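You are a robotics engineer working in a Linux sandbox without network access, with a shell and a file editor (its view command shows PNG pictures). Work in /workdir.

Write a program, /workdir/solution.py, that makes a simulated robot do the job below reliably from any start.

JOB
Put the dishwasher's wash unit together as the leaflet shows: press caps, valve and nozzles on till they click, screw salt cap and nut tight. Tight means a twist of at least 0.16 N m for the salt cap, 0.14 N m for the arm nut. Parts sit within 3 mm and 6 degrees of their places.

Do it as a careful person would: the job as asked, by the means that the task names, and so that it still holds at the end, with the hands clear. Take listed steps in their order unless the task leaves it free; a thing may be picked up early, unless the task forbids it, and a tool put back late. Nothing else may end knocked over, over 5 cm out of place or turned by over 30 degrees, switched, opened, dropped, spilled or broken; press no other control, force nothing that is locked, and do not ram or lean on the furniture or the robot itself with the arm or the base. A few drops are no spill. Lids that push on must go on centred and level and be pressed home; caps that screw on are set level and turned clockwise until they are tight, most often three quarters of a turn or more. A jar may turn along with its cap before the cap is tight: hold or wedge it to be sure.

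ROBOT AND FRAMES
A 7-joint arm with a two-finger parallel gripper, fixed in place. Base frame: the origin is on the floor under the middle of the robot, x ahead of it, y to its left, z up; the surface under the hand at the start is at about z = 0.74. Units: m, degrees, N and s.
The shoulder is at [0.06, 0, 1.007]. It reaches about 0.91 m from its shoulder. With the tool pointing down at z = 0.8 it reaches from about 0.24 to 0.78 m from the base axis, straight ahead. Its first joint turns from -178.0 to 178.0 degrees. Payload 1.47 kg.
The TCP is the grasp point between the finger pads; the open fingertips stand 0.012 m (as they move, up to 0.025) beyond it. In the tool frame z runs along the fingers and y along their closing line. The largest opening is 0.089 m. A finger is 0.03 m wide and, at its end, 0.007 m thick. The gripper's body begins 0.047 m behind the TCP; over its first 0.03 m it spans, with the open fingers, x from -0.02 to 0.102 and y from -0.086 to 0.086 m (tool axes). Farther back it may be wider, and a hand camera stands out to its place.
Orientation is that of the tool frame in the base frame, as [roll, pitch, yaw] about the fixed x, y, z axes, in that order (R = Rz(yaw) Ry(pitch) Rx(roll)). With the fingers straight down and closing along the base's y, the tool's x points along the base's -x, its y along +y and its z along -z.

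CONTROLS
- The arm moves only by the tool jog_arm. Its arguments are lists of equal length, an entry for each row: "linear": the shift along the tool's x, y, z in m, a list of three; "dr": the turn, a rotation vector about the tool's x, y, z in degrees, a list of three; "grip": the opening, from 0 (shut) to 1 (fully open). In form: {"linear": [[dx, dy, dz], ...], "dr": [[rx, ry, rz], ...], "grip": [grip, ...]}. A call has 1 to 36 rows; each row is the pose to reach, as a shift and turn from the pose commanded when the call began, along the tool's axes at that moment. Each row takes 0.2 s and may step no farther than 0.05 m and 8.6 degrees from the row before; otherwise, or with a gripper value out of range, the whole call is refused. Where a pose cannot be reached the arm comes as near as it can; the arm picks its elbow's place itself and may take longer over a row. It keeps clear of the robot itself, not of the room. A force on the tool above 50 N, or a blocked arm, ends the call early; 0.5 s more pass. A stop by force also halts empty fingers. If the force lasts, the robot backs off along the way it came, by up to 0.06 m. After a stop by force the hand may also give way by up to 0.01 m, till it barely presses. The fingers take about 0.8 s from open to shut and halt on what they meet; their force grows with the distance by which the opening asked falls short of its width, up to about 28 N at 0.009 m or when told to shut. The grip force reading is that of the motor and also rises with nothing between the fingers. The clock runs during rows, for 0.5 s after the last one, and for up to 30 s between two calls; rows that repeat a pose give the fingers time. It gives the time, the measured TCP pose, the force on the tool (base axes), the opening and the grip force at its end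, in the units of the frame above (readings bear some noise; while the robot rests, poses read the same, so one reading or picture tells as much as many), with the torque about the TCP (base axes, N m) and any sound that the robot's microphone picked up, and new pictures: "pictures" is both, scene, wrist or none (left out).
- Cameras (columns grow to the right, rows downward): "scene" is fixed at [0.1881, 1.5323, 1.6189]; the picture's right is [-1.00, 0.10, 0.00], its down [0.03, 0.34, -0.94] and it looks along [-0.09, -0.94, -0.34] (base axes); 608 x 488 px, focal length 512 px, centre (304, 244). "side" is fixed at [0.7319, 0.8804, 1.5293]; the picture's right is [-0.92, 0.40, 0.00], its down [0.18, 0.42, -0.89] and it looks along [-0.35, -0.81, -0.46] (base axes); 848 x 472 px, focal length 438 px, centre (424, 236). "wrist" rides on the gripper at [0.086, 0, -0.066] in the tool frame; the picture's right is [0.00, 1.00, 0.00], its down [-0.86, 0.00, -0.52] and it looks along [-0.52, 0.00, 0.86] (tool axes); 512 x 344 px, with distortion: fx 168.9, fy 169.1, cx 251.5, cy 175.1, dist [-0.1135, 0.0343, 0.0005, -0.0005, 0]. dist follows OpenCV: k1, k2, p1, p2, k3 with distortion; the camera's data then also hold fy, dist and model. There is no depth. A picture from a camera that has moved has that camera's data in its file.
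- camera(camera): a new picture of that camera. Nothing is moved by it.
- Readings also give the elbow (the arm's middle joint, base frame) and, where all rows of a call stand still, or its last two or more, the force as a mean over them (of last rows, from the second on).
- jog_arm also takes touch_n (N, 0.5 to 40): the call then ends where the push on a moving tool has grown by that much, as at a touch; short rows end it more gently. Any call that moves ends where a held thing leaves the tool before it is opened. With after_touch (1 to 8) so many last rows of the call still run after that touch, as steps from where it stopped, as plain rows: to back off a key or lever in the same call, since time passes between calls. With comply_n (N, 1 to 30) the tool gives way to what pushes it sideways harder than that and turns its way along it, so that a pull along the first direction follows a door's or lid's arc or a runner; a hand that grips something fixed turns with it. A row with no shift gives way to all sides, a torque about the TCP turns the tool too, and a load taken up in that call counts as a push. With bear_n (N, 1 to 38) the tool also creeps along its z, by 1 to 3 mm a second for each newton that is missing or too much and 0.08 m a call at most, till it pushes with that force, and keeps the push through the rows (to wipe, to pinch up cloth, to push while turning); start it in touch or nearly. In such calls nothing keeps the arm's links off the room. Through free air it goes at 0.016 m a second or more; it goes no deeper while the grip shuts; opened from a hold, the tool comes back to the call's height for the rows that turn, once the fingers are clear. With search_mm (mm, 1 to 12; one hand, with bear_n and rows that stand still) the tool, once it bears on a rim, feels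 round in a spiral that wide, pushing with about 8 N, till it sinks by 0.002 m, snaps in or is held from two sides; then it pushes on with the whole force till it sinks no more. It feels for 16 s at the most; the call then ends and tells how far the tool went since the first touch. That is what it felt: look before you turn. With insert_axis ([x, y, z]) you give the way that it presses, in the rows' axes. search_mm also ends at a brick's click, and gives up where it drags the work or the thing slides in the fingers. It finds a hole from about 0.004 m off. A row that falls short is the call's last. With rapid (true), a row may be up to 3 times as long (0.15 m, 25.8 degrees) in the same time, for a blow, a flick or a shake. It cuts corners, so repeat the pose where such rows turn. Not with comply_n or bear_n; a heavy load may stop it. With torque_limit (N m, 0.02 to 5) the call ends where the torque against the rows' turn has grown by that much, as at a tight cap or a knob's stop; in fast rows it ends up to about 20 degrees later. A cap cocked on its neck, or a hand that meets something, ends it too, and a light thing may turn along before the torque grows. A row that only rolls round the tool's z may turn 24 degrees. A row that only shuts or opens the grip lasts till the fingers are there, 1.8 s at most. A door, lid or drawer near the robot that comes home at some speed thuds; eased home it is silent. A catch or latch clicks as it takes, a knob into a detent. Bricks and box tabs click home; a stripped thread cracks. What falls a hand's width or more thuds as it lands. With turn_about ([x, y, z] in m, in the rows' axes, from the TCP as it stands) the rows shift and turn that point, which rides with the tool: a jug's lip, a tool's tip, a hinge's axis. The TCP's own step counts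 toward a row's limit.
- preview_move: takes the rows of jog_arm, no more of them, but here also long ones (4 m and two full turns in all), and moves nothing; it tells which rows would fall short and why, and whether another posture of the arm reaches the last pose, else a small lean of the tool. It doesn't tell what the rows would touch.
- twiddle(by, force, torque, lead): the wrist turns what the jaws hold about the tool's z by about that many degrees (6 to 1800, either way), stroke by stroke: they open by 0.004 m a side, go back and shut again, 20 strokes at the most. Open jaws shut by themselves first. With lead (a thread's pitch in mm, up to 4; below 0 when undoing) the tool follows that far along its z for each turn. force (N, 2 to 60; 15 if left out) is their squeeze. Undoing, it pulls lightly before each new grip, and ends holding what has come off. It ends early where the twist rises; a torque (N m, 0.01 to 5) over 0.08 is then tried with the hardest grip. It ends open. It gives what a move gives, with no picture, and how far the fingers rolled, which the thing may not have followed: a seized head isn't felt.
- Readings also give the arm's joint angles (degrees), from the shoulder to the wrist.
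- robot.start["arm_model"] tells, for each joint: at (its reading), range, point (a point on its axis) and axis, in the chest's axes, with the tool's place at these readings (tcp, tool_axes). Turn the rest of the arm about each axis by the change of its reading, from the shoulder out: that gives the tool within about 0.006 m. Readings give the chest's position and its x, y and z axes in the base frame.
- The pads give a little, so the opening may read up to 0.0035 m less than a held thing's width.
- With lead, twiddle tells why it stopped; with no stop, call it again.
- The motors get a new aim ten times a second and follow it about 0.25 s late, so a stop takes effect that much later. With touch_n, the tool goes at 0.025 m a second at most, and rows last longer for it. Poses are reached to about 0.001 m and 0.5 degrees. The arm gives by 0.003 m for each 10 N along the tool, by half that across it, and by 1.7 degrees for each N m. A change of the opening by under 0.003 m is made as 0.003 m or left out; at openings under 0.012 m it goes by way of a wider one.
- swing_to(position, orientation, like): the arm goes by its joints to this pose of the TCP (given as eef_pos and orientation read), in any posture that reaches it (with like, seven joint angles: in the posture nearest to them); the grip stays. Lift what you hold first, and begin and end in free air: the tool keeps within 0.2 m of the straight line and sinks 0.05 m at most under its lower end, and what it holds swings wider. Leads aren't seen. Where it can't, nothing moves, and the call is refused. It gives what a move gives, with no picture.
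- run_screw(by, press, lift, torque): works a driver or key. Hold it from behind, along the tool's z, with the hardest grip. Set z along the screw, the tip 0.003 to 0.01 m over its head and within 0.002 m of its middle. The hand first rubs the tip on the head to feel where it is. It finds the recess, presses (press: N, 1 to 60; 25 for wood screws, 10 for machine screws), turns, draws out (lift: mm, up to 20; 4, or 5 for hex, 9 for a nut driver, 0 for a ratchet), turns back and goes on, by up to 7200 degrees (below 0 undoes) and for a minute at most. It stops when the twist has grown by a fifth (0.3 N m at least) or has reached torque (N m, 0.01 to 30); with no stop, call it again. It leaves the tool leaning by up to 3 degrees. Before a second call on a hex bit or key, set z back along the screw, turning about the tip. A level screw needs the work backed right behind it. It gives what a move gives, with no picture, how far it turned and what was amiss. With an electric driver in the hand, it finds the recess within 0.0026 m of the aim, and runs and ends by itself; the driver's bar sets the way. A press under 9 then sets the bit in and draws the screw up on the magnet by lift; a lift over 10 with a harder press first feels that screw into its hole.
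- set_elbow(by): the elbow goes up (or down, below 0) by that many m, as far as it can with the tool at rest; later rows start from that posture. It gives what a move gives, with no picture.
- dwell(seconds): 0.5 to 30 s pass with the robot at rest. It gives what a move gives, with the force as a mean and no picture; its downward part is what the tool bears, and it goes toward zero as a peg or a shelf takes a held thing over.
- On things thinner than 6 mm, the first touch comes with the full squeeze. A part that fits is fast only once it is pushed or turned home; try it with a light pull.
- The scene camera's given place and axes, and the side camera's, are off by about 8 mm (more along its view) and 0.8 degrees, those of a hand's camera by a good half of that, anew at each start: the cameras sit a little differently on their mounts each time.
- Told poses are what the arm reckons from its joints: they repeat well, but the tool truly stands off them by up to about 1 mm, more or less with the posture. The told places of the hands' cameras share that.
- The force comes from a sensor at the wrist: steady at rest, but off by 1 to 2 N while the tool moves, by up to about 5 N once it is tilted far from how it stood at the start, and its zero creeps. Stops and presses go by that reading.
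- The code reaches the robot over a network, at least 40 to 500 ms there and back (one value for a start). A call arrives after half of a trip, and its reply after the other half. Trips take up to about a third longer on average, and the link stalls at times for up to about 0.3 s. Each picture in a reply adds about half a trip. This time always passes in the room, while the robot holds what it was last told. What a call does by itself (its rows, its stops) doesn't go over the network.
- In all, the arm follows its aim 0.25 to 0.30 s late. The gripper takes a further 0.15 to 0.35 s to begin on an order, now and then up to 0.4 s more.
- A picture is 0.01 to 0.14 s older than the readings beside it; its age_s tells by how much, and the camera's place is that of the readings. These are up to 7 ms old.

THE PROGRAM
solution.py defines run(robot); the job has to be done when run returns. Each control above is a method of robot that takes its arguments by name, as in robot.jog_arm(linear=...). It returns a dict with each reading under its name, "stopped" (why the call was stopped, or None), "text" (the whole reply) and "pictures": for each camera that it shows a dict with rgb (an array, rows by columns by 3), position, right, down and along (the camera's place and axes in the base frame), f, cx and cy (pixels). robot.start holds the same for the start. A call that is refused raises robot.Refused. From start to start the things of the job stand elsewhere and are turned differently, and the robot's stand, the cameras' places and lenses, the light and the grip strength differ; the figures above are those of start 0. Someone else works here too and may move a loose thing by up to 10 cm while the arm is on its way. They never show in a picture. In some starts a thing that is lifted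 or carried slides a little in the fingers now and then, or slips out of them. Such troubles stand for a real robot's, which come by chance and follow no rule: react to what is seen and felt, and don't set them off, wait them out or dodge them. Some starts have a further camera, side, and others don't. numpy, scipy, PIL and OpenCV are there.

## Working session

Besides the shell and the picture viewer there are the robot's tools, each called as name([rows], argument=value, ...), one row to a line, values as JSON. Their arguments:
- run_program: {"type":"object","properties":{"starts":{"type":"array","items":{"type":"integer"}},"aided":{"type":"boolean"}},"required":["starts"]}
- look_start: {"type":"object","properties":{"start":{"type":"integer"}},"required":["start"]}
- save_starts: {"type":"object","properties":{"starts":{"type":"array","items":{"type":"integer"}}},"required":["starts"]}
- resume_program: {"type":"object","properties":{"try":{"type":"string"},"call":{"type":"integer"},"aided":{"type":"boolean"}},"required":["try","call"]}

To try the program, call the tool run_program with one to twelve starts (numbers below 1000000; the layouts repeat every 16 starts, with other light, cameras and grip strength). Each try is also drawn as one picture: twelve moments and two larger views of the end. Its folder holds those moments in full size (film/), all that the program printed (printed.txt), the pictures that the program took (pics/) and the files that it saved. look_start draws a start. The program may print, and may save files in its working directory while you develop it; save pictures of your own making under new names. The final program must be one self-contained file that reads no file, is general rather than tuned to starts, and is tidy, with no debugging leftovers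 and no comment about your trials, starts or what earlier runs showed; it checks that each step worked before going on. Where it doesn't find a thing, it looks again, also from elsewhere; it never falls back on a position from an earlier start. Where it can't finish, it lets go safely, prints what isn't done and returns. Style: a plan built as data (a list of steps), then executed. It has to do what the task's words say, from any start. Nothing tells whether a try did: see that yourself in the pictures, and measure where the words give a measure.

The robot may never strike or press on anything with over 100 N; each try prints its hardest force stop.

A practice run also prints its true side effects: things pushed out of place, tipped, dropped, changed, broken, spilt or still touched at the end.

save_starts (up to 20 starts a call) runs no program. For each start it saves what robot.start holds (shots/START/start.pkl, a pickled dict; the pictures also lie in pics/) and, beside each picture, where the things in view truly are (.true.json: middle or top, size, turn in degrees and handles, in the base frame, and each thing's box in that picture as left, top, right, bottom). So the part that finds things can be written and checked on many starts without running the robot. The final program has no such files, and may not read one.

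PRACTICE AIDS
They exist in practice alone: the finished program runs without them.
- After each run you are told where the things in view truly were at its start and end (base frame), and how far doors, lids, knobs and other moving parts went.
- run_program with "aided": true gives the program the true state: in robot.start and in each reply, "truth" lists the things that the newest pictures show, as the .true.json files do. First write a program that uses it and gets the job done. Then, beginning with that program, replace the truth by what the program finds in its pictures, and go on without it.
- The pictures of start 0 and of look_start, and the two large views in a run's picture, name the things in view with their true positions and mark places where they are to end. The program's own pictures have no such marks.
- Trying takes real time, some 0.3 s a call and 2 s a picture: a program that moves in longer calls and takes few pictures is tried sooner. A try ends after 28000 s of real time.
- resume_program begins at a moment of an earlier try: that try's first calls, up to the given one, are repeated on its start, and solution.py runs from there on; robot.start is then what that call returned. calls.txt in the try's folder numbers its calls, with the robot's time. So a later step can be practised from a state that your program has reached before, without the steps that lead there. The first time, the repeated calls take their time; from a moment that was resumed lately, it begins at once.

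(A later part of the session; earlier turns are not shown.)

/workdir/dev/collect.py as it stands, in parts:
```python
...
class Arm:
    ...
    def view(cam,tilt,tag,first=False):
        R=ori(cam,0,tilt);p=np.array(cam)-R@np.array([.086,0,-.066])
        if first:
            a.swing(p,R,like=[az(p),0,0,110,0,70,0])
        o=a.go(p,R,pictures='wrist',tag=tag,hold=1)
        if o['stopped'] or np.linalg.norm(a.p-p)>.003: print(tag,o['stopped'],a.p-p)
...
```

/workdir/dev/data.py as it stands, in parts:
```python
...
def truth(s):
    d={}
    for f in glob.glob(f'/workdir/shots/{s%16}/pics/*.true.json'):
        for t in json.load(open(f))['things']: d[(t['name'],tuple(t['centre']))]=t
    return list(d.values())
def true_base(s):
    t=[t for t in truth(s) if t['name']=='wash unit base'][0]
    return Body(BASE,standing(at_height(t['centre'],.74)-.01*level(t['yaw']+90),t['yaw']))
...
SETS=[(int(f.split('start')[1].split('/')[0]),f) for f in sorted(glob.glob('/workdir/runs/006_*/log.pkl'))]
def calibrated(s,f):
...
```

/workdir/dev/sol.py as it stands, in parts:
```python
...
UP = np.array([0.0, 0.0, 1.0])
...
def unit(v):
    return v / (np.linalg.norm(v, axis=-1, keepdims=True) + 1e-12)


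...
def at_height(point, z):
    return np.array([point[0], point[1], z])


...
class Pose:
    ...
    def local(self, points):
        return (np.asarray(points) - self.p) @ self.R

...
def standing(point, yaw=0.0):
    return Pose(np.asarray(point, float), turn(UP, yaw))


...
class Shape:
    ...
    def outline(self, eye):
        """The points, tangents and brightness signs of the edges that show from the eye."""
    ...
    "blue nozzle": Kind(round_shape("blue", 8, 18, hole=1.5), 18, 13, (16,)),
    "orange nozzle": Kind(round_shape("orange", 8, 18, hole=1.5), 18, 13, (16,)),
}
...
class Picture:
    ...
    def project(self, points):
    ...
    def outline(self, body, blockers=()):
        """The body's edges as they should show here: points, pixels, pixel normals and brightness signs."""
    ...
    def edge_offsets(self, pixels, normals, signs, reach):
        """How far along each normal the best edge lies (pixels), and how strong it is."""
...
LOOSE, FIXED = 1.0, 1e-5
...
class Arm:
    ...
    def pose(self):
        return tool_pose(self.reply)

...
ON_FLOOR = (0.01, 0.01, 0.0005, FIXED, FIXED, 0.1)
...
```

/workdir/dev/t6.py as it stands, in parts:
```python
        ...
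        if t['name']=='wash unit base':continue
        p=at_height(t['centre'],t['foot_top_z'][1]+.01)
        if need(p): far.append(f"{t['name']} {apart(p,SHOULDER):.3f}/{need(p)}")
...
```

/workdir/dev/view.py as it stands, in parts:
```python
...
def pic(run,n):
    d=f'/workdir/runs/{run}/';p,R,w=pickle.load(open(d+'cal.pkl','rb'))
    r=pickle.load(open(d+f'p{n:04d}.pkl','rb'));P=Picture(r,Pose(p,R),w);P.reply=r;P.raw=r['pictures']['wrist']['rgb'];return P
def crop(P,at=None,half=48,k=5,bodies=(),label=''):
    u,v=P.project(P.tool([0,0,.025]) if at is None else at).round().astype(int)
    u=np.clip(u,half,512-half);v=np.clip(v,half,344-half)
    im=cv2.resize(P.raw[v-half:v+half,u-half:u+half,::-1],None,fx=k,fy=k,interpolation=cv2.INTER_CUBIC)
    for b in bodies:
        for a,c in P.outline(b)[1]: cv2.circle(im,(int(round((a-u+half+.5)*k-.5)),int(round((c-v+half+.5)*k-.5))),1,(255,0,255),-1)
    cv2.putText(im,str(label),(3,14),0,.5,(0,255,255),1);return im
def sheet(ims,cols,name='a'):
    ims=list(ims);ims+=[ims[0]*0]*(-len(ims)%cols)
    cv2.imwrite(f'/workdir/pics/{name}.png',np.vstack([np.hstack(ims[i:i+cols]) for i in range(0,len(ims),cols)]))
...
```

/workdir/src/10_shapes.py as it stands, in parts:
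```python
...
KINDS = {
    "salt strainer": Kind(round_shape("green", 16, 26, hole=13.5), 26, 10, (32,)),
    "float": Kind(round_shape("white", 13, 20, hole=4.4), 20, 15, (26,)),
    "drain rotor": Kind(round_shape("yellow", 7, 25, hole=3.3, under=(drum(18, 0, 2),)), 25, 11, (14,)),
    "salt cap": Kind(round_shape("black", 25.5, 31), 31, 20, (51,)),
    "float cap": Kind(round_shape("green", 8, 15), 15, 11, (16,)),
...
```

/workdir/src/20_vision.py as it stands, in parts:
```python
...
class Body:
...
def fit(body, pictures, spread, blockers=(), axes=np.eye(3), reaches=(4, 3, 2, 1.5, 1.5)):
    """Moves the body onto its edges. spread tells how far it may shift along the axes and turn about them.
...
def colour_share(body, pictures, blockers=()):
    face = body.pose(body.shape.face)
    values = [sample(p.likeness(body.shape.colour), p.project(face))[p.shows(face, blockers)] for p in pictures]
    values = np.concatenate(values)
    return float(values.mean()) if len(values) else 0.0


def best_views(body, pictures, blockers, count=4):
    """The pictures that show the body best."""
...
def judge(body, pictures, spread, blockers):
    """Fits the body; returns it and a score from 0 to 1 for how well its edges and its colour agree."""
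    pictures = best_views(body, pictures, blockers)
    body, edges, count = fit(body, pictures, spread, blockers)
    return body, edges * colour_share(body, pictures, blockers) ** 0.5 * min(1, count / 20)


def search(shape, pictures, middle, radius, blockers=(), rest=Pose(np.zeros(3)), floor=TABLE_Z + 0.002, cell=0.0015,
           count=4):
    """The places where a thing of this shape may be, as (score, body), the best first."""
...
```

View /workdir/pics/b.png

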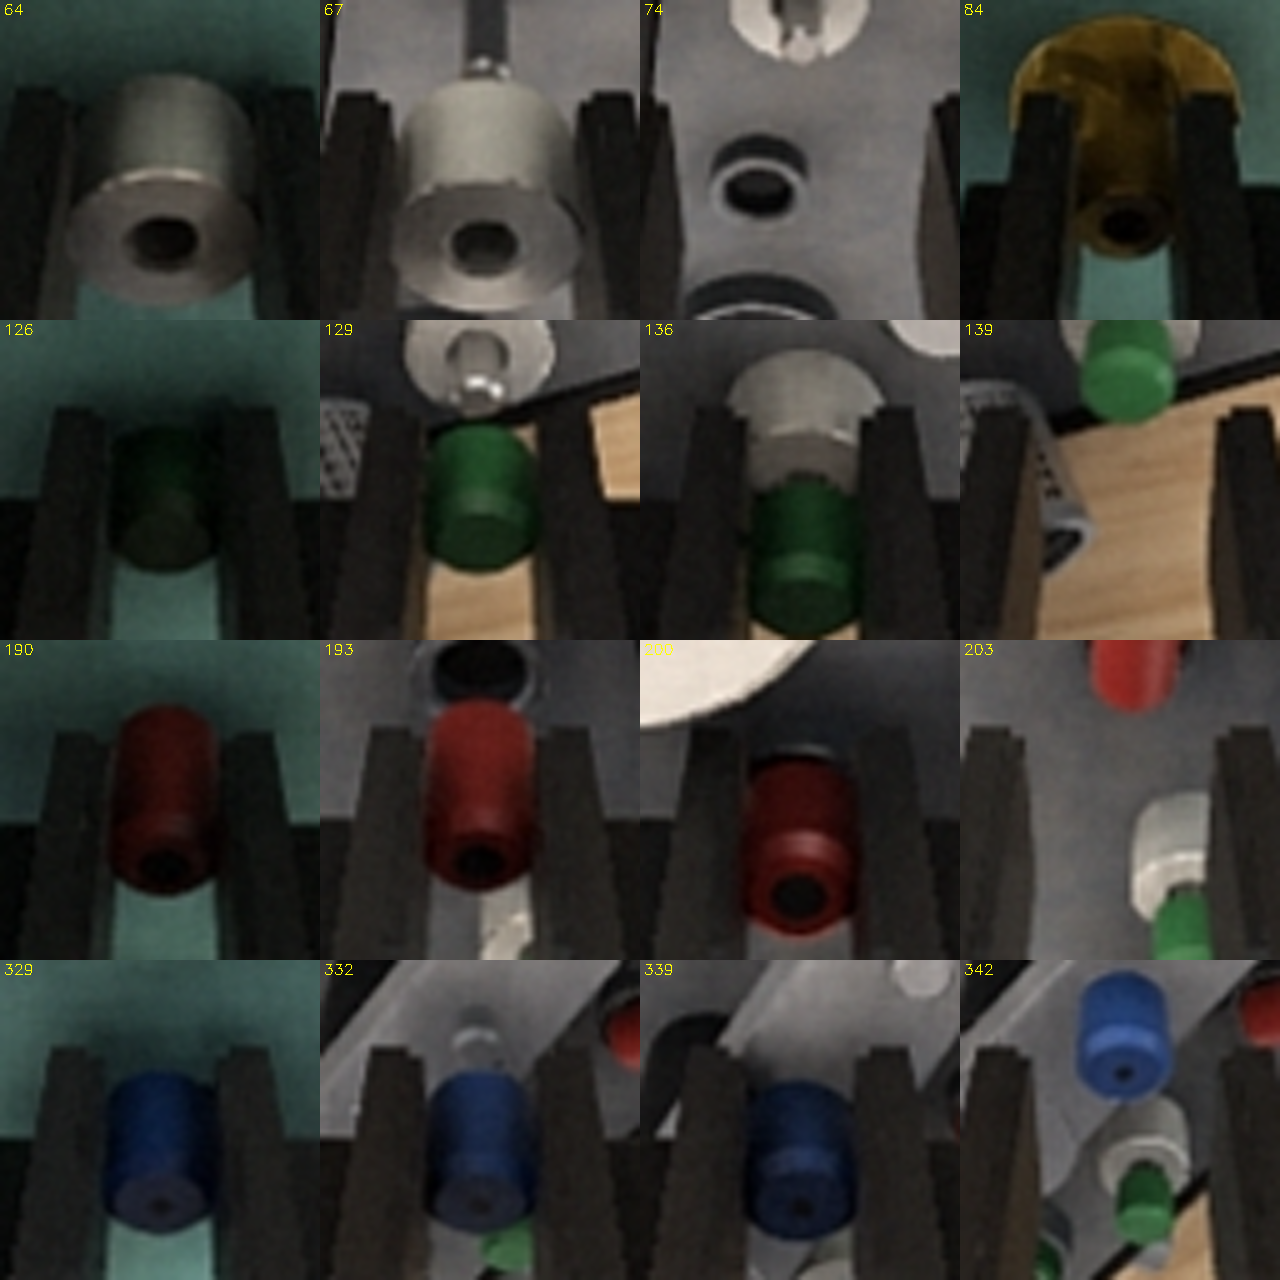

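View /workdir/pics/a.png

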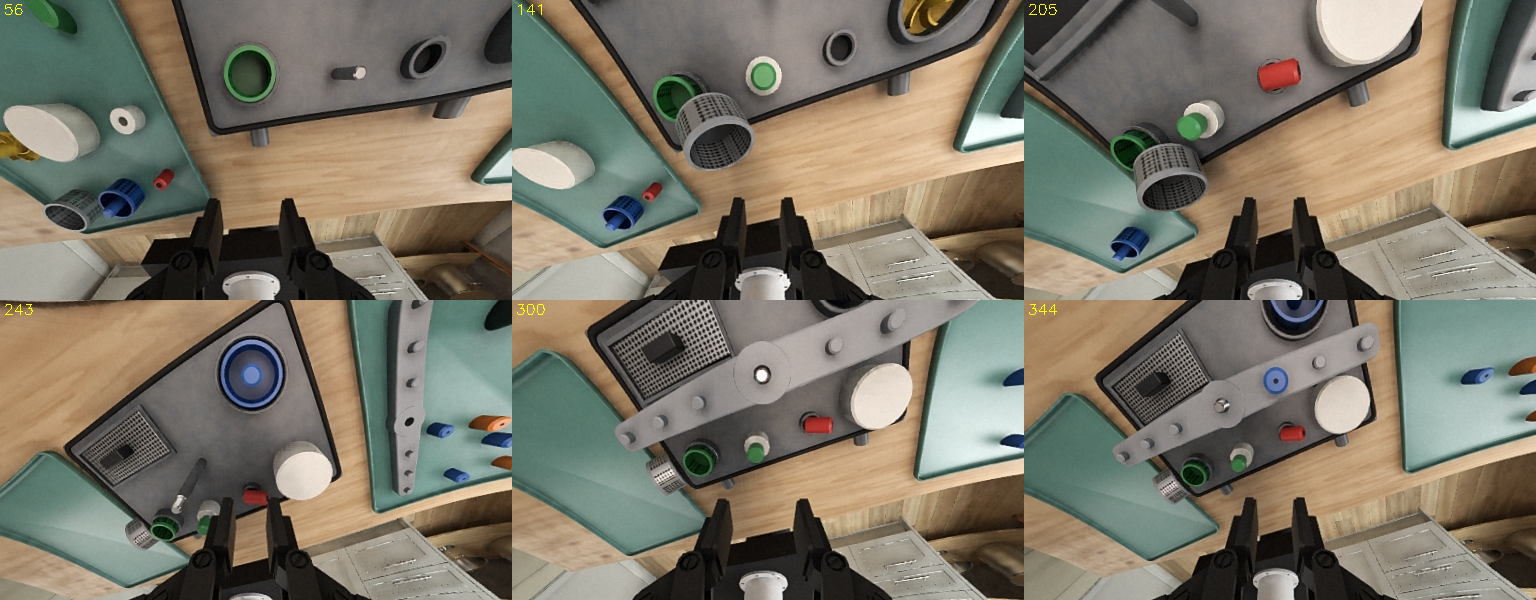

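```bash
cd /workdir/dev
cat > t10.py <<'E'
from view import *
R='007_start96';near=[pic(R,n) for n in (15,17,19,21)];A=[pic(R,n) for n in (23,25,27,29)];B=[pic(R,n) for n in (31,33,35,37)]
b=true_base(0);ims=[]
for name in ('salt cap','arm nut'):
  for P,m in ((A,[.438,.162,0]),(B,[.445,-.465,0])):
    r=search(KINDS[name].shape,P+near,np.array(m),.27,[b],count=4)
    print(name,[(round(float(q),2),(x.pose.p*1e3).round().tolist()) for q,x in r])
    for q,x in r[:2]:
        v=best_views(x,P+near,[b]);print('    ',[ (P+near).index(p) for p in v],fit(x,v,ON_FLOOR)[1:],colour_share(x,v))
for n,at in (('salt cap',[.545,-.54,.744]),('arm nut',[.41,-.54,.744])):
    x=Body(KINDS[n].shape,standing(at));v=best_views(x,B+near,[b]);print(n,judge(x,B+near,ON_FLOOR,[b])[1],colour_share(x,v),[ (B+near).index(p) for p in v])
    ims+=[crop(p,x.pose.p,32,5,[x]) for p in B]
sheet(ims,4)
E
python t10.py; grep -A40 -m1 "#22 " ../runs/007_start96/log.txt | grep jog | head -8 | cut -c1-120
```

```text
salt cap [(0.77, [327.0, 219.0, 742.0]), (0.48, [529.0, 222.0, 742.0]), (0.2, [229.0, -100.0, 739.0]), (0.17, [242.0, 26.0, 743.0])]
     [3, 2, 0] (np.float64(0.7431192660550459), 218) 0.9896568059921265
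     [2, 1, 0, 3] (np.float64(0.6214511041009464), 317) 0.6358171105384827
salt cap [(0.71, [545.0, -541.0, 744.0]), (0.35, [234.0, -346.0, 743.0]), (0.26, [670.0, -200.0, 742.0]), (0.16, [504.0, -465.0, 743.0])]
     [2, 1] (np.float64(0.8390804597701149), 174) 0.7100158333778381
     [0] (np.float64(0.4430379746835443), 79) 0.6167361736297607
arm nut [(0.75, [536.0, 186.0, 741.0]), (0.42, [240.0, 191.0, 743.0]), (0.36, [435.0, 77.0, 746.0]), (0.28, [223.0, 151.0, 742.0])]
     [1, 2, 0, 3] (np.float64(0.8260869565217391), 253) 0.8619174361228943
     [3] (np.float64(0.49206349206349204), 63) 0.9046319723129272
arm nut [(0.66, [410.0, -541.0, 742.0]), (0.49, [240.0, -390.0, 743.0]), (0.43, [392.0, -386.0, 742.0]), (0.41, [551.0, -385.0, 741.0])]
     [1, 0, 2, 3] (np.float64(0.6693227091633466), 251) 1.0
     [0] (np.float64(0.4603174603174603), 63) 0.9910441637039185
salt cap 0.7026600183260489 0.7117902636528015 [2, 1]
arm nut 0.701195219123506 1.0 [1, 0, 2, 3]
  #22 t53 jog_arm 23  p[346.8, 50.2, 898.8] F[0.1, 0.0, 0.3] Tz0.00 w88.8/0 j3,7 30,-25
  #24 t56 jog_arm 8  p[486.4, 105.1, 899.2] F[-0.2, 0.3, 0.3] Tz-0.02 w88.8/0 j3,7 45,-17
  #26 t58 jog_arm 8  p[430.8, 234.8, 898.6] F[-0.3, 0.4, 0.0] Tz-0.02 w88.8/0 j3,7 52,-21
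  #28 t61 jog_arm 8  p[295.6, 172.7, 898.4] F[-0.4, 0.4, 0.1] Tz-0.03 w88.8/0 j3,7 35,-29
  #30 t91 jog_arm 23  p[308.1, -411.8, 898.1] F[1.1, -0.2, 0.6] Tz-0.05 w88.8/0 j3,7 15,-2
  #32 t94 jog_arm 8  p[402.1, -528.4, 898.2] F[0.7, -0.2, 0.8] Tz-0.03 w88.8/0 j3,7 17,8
  #34 t96 jog_arm 8  p[515.0, -435.0, 898.2] F[0.6, 0.0, 0.6] Tz-0.03 w88.8/0 j3,7 20,10
  #36 t99 jog_arm 8  p[417.3, -321.0, 898.5] F[0.5, 0.0, 0.5] Tz-0.03 w88.8/0 j3,7 24,-3
```

View /workdir/pics/a.png

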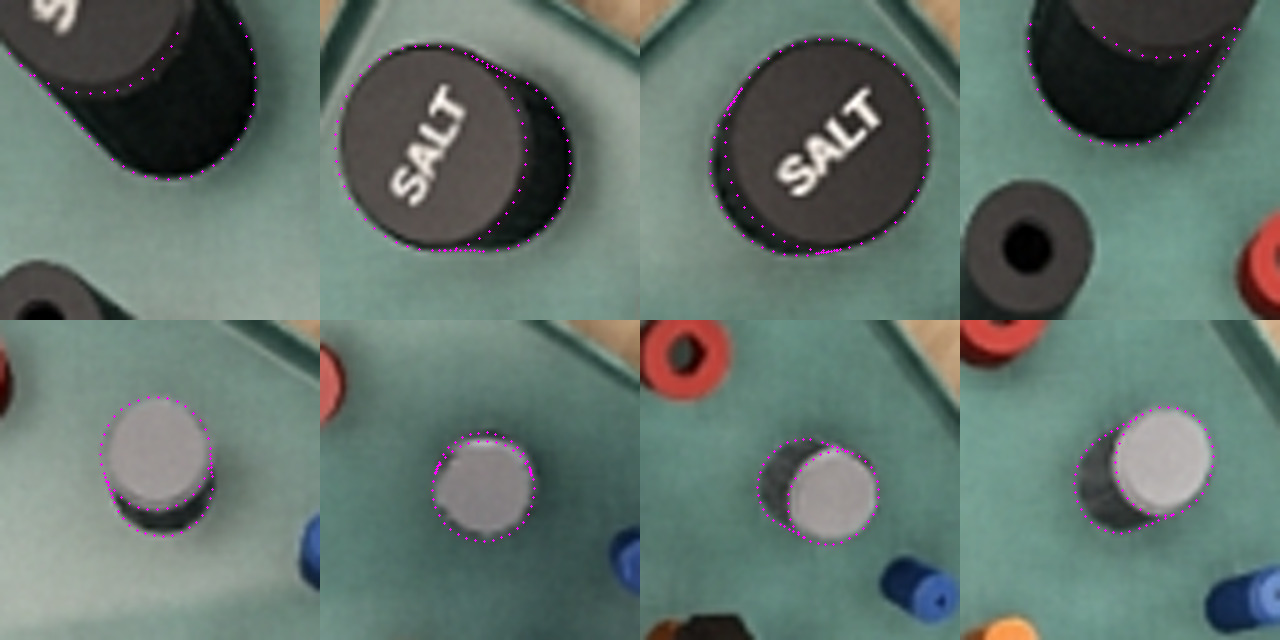

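```bash
cd /workdir/dev; cat > t11.py <<'E'
from view import *
import sol
D=[]
for s,f in SETS:
    P,b=calibrated(s,f);D.append((s,[p for p in P if p.tag[:4]=='tray']))
D.append((0,[pic('007_start96',n) for n in range(23,38,2)]))
pickle.dump(D,open('D.pkl','wb'))
def resid(shape,name):
    rows={}
    for s,P in D:
        for t in truth(s):
            if t['name'].replace('bare ','')!=name and not(t['name']=='nozzle' and 'nozz' in name):continue
            x=Body(shape,standing(at_height(t['centre'],t['foot_top_z'][0]),t['yaw']))
            V=best_views(x,P,[],4);x,q,n=fit(x,V,(.01,.01,.0003,FIXED,FIXED,.1))
            for p in V:
                pts,px,nr,sg=p.outline(x)
                if not len(pts):continue
                off,st=p.edge_offsets(px,nr,sg,2.5);L=x.pose.local(pts);rad=unit(L*[1,1,0])@x.pose.R.T
                g=((p.project(pts+1e-4*rad)-px)*nr).sum(1)*10;gz=((p.project(pts+1e-4*UP)-px)*nr).sum(1)*10
                eye=unit((p.camera.p-x.pose.p)*[1,1,0])
                for l,o,a,c,k,f in zip(L*1e3,off,g,gz,st,rad@eye):
                    if k>3: rows.setdefault((round(np.hypot(*l[:2]),1),round(l[2],1),'near' if f>.5 else 'far' if f<-.5 else 'side'),[]).append(o/a*1)
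    return rows
for n,k in KINDS.items():
    if k.shape.period or n=='orange nozzle':continue
    r=resid(k.shape,n);zs={round(z*1e3,1) for d in k.shape.drums for z in d[1:3]}
    print(n,' '.join(f'r{a}z{z}{w}:{np.median(v)*1:+.2f}({len(v)})' for (a,z,w),v in sorted(r.items()) if z in zs and len(v)>25))
E
python t11.py
```

```text
salt strainer r13.5z26.0far:-0.17(182) r13.5z26.0near:-0.22(198) r13.5z26.0side:-0.17(193) r16.0z-0.0near:-0.65(231) r16.0z-0.0side:-0.48(91) r16.0z26.0far:-2.59(217) r16.0z26.0near:+0.26(237) r16.0z26.0side:-2.64(237)
float r4.4z20.0far:-0.50(112) r4.4z20.0near:-0.11(112) r4.4z20.0side:-0.34(112) r13.0z0.0near:-0.35(210) r13.0z0.0side:-0.01(67) r13.0z20.0far:+0.03(226) r13.0z20.0near:+0.19(226) r13.0z20.0side:+0.08(220)
drain rotor r3.3z25.0far:-0.43(152) r3.3z25.0near:-0.51(152) r3.3z25.0side:-0.42(144) r7.0z2.0near:-0.62(150) r7.0z2.0side:-0.14(68) r7.0z25.0far:-0.07(163) r7.0z25.0near:+0.21(157) r7.0z25.0side:+0.02(155) r18.0z0.0near:-0.31(416) r18.0z-0.0side:-0.05(125) r18.0z2.0far:+0.09(317) r18.0z2.0near:+0.32(416) r18.0z2.0side:+0.15(408)
salt cap r25.5z-0.0near:+0.04(272) r25.5z0.0side:+0.14(71) r25.5z31.0far:-0.22(251) r25.5z31.0near:-0.91(272) r25.5z31.0side:+0.30(262)
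float cap r8.0z-0.0near:-0.66(134) r8.0z0.0side:-0.52(56) r8.0z15.0far:-0.57(134) r8.0z15.0near:+0.31(134) r8.0z15.0side:-0.03(132)
drain cover r28.0z0.0near:-0.44(442) r28.0z-0.0side:-0.10(112) r28.0z31.0far:-0.30(345) r28.0z31.0near:+0.21(447) r28.0z31.0side:-0.05(424)
fine filter r23.5z32.0far:-0.40(326) r23.5z32.0near:-0.41(336) r23.5z32.0side:-0.44(336) r26.5z0.0near:-0.80(257) r26.5z0.0side:-0.99(72) r26.5z32.0far:+0.17(324) r26.5z32.0near:+0.38(336) r26.5z32.0side:+0.13(336)
check valve r3.3z26.0far:-0.22(79) r3.3z26.0near:-0.53(79) r3.3z26.0side:-0.38(82) r8.0z0.0near:-0.87(98) r8.0z0.0side:-0.58(44) r8.0z26.0far:-0.55(92) r8.0z26.0near:+0.18(98) r8.0z26.0side:-0.13(103)
coarse filter r7.0z30.0near:-0.83(77) r7.0z30.0side:-0.12(31) r7.0z46.0far:-0.33(79) r7.0z46.0near:+0.34(79) r7.0z46.0side:-0.12(80) r22.5z-0.0near:-1.20(220) r22.5z-0.0side:-0.64(43) r22.5z30.0far:-2.65(220) r22.5z30.0near:+0.19(224) r22.5z30.0side:-2.83(224)
feed tower r5.7z42.0far:-0.44(129) r5.7z42.0near:-0.05(132) r5.7z42.0side:-0.23(120) r15.0z0.0near:-0.56(293) r15.0z-0.0side:-0.51(113) r15.0z42.0far:-0.29(277) r15.0z42.0near:-0.05(294) r15.0z42.0side:-0.14(297)
bearing ring r5.5z10.0far:-0.30(149) r5.5z10.0near:+0.16(149) r5.5z10.0side:-0.00(150) r13.0z0.0near:-0.61(297) r13.0z-0.0side:-0.23(113) r13.0z10.0far:-0.27(297) r13.0z10.0near:-0.20(297) r13.0z10.0side:-0.14(302)
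arm nut r14.0z-0.0near:-0.78(283) r14.0z-0.0side:-0.62(106) r14.0z18.0far:-0.86(305) r14.0z18.0near:+0.24(294) r14.0z18.0side:-0.89(291)
blue nozzle r8.0z0.0near:-0.60(192) r8.0z-0.0side:-0.43(85) r8.0z18.0far:-0.79(179) r8.0z18.0near:+0.31(190) r8.0z18.0side:-0.20(189)
```

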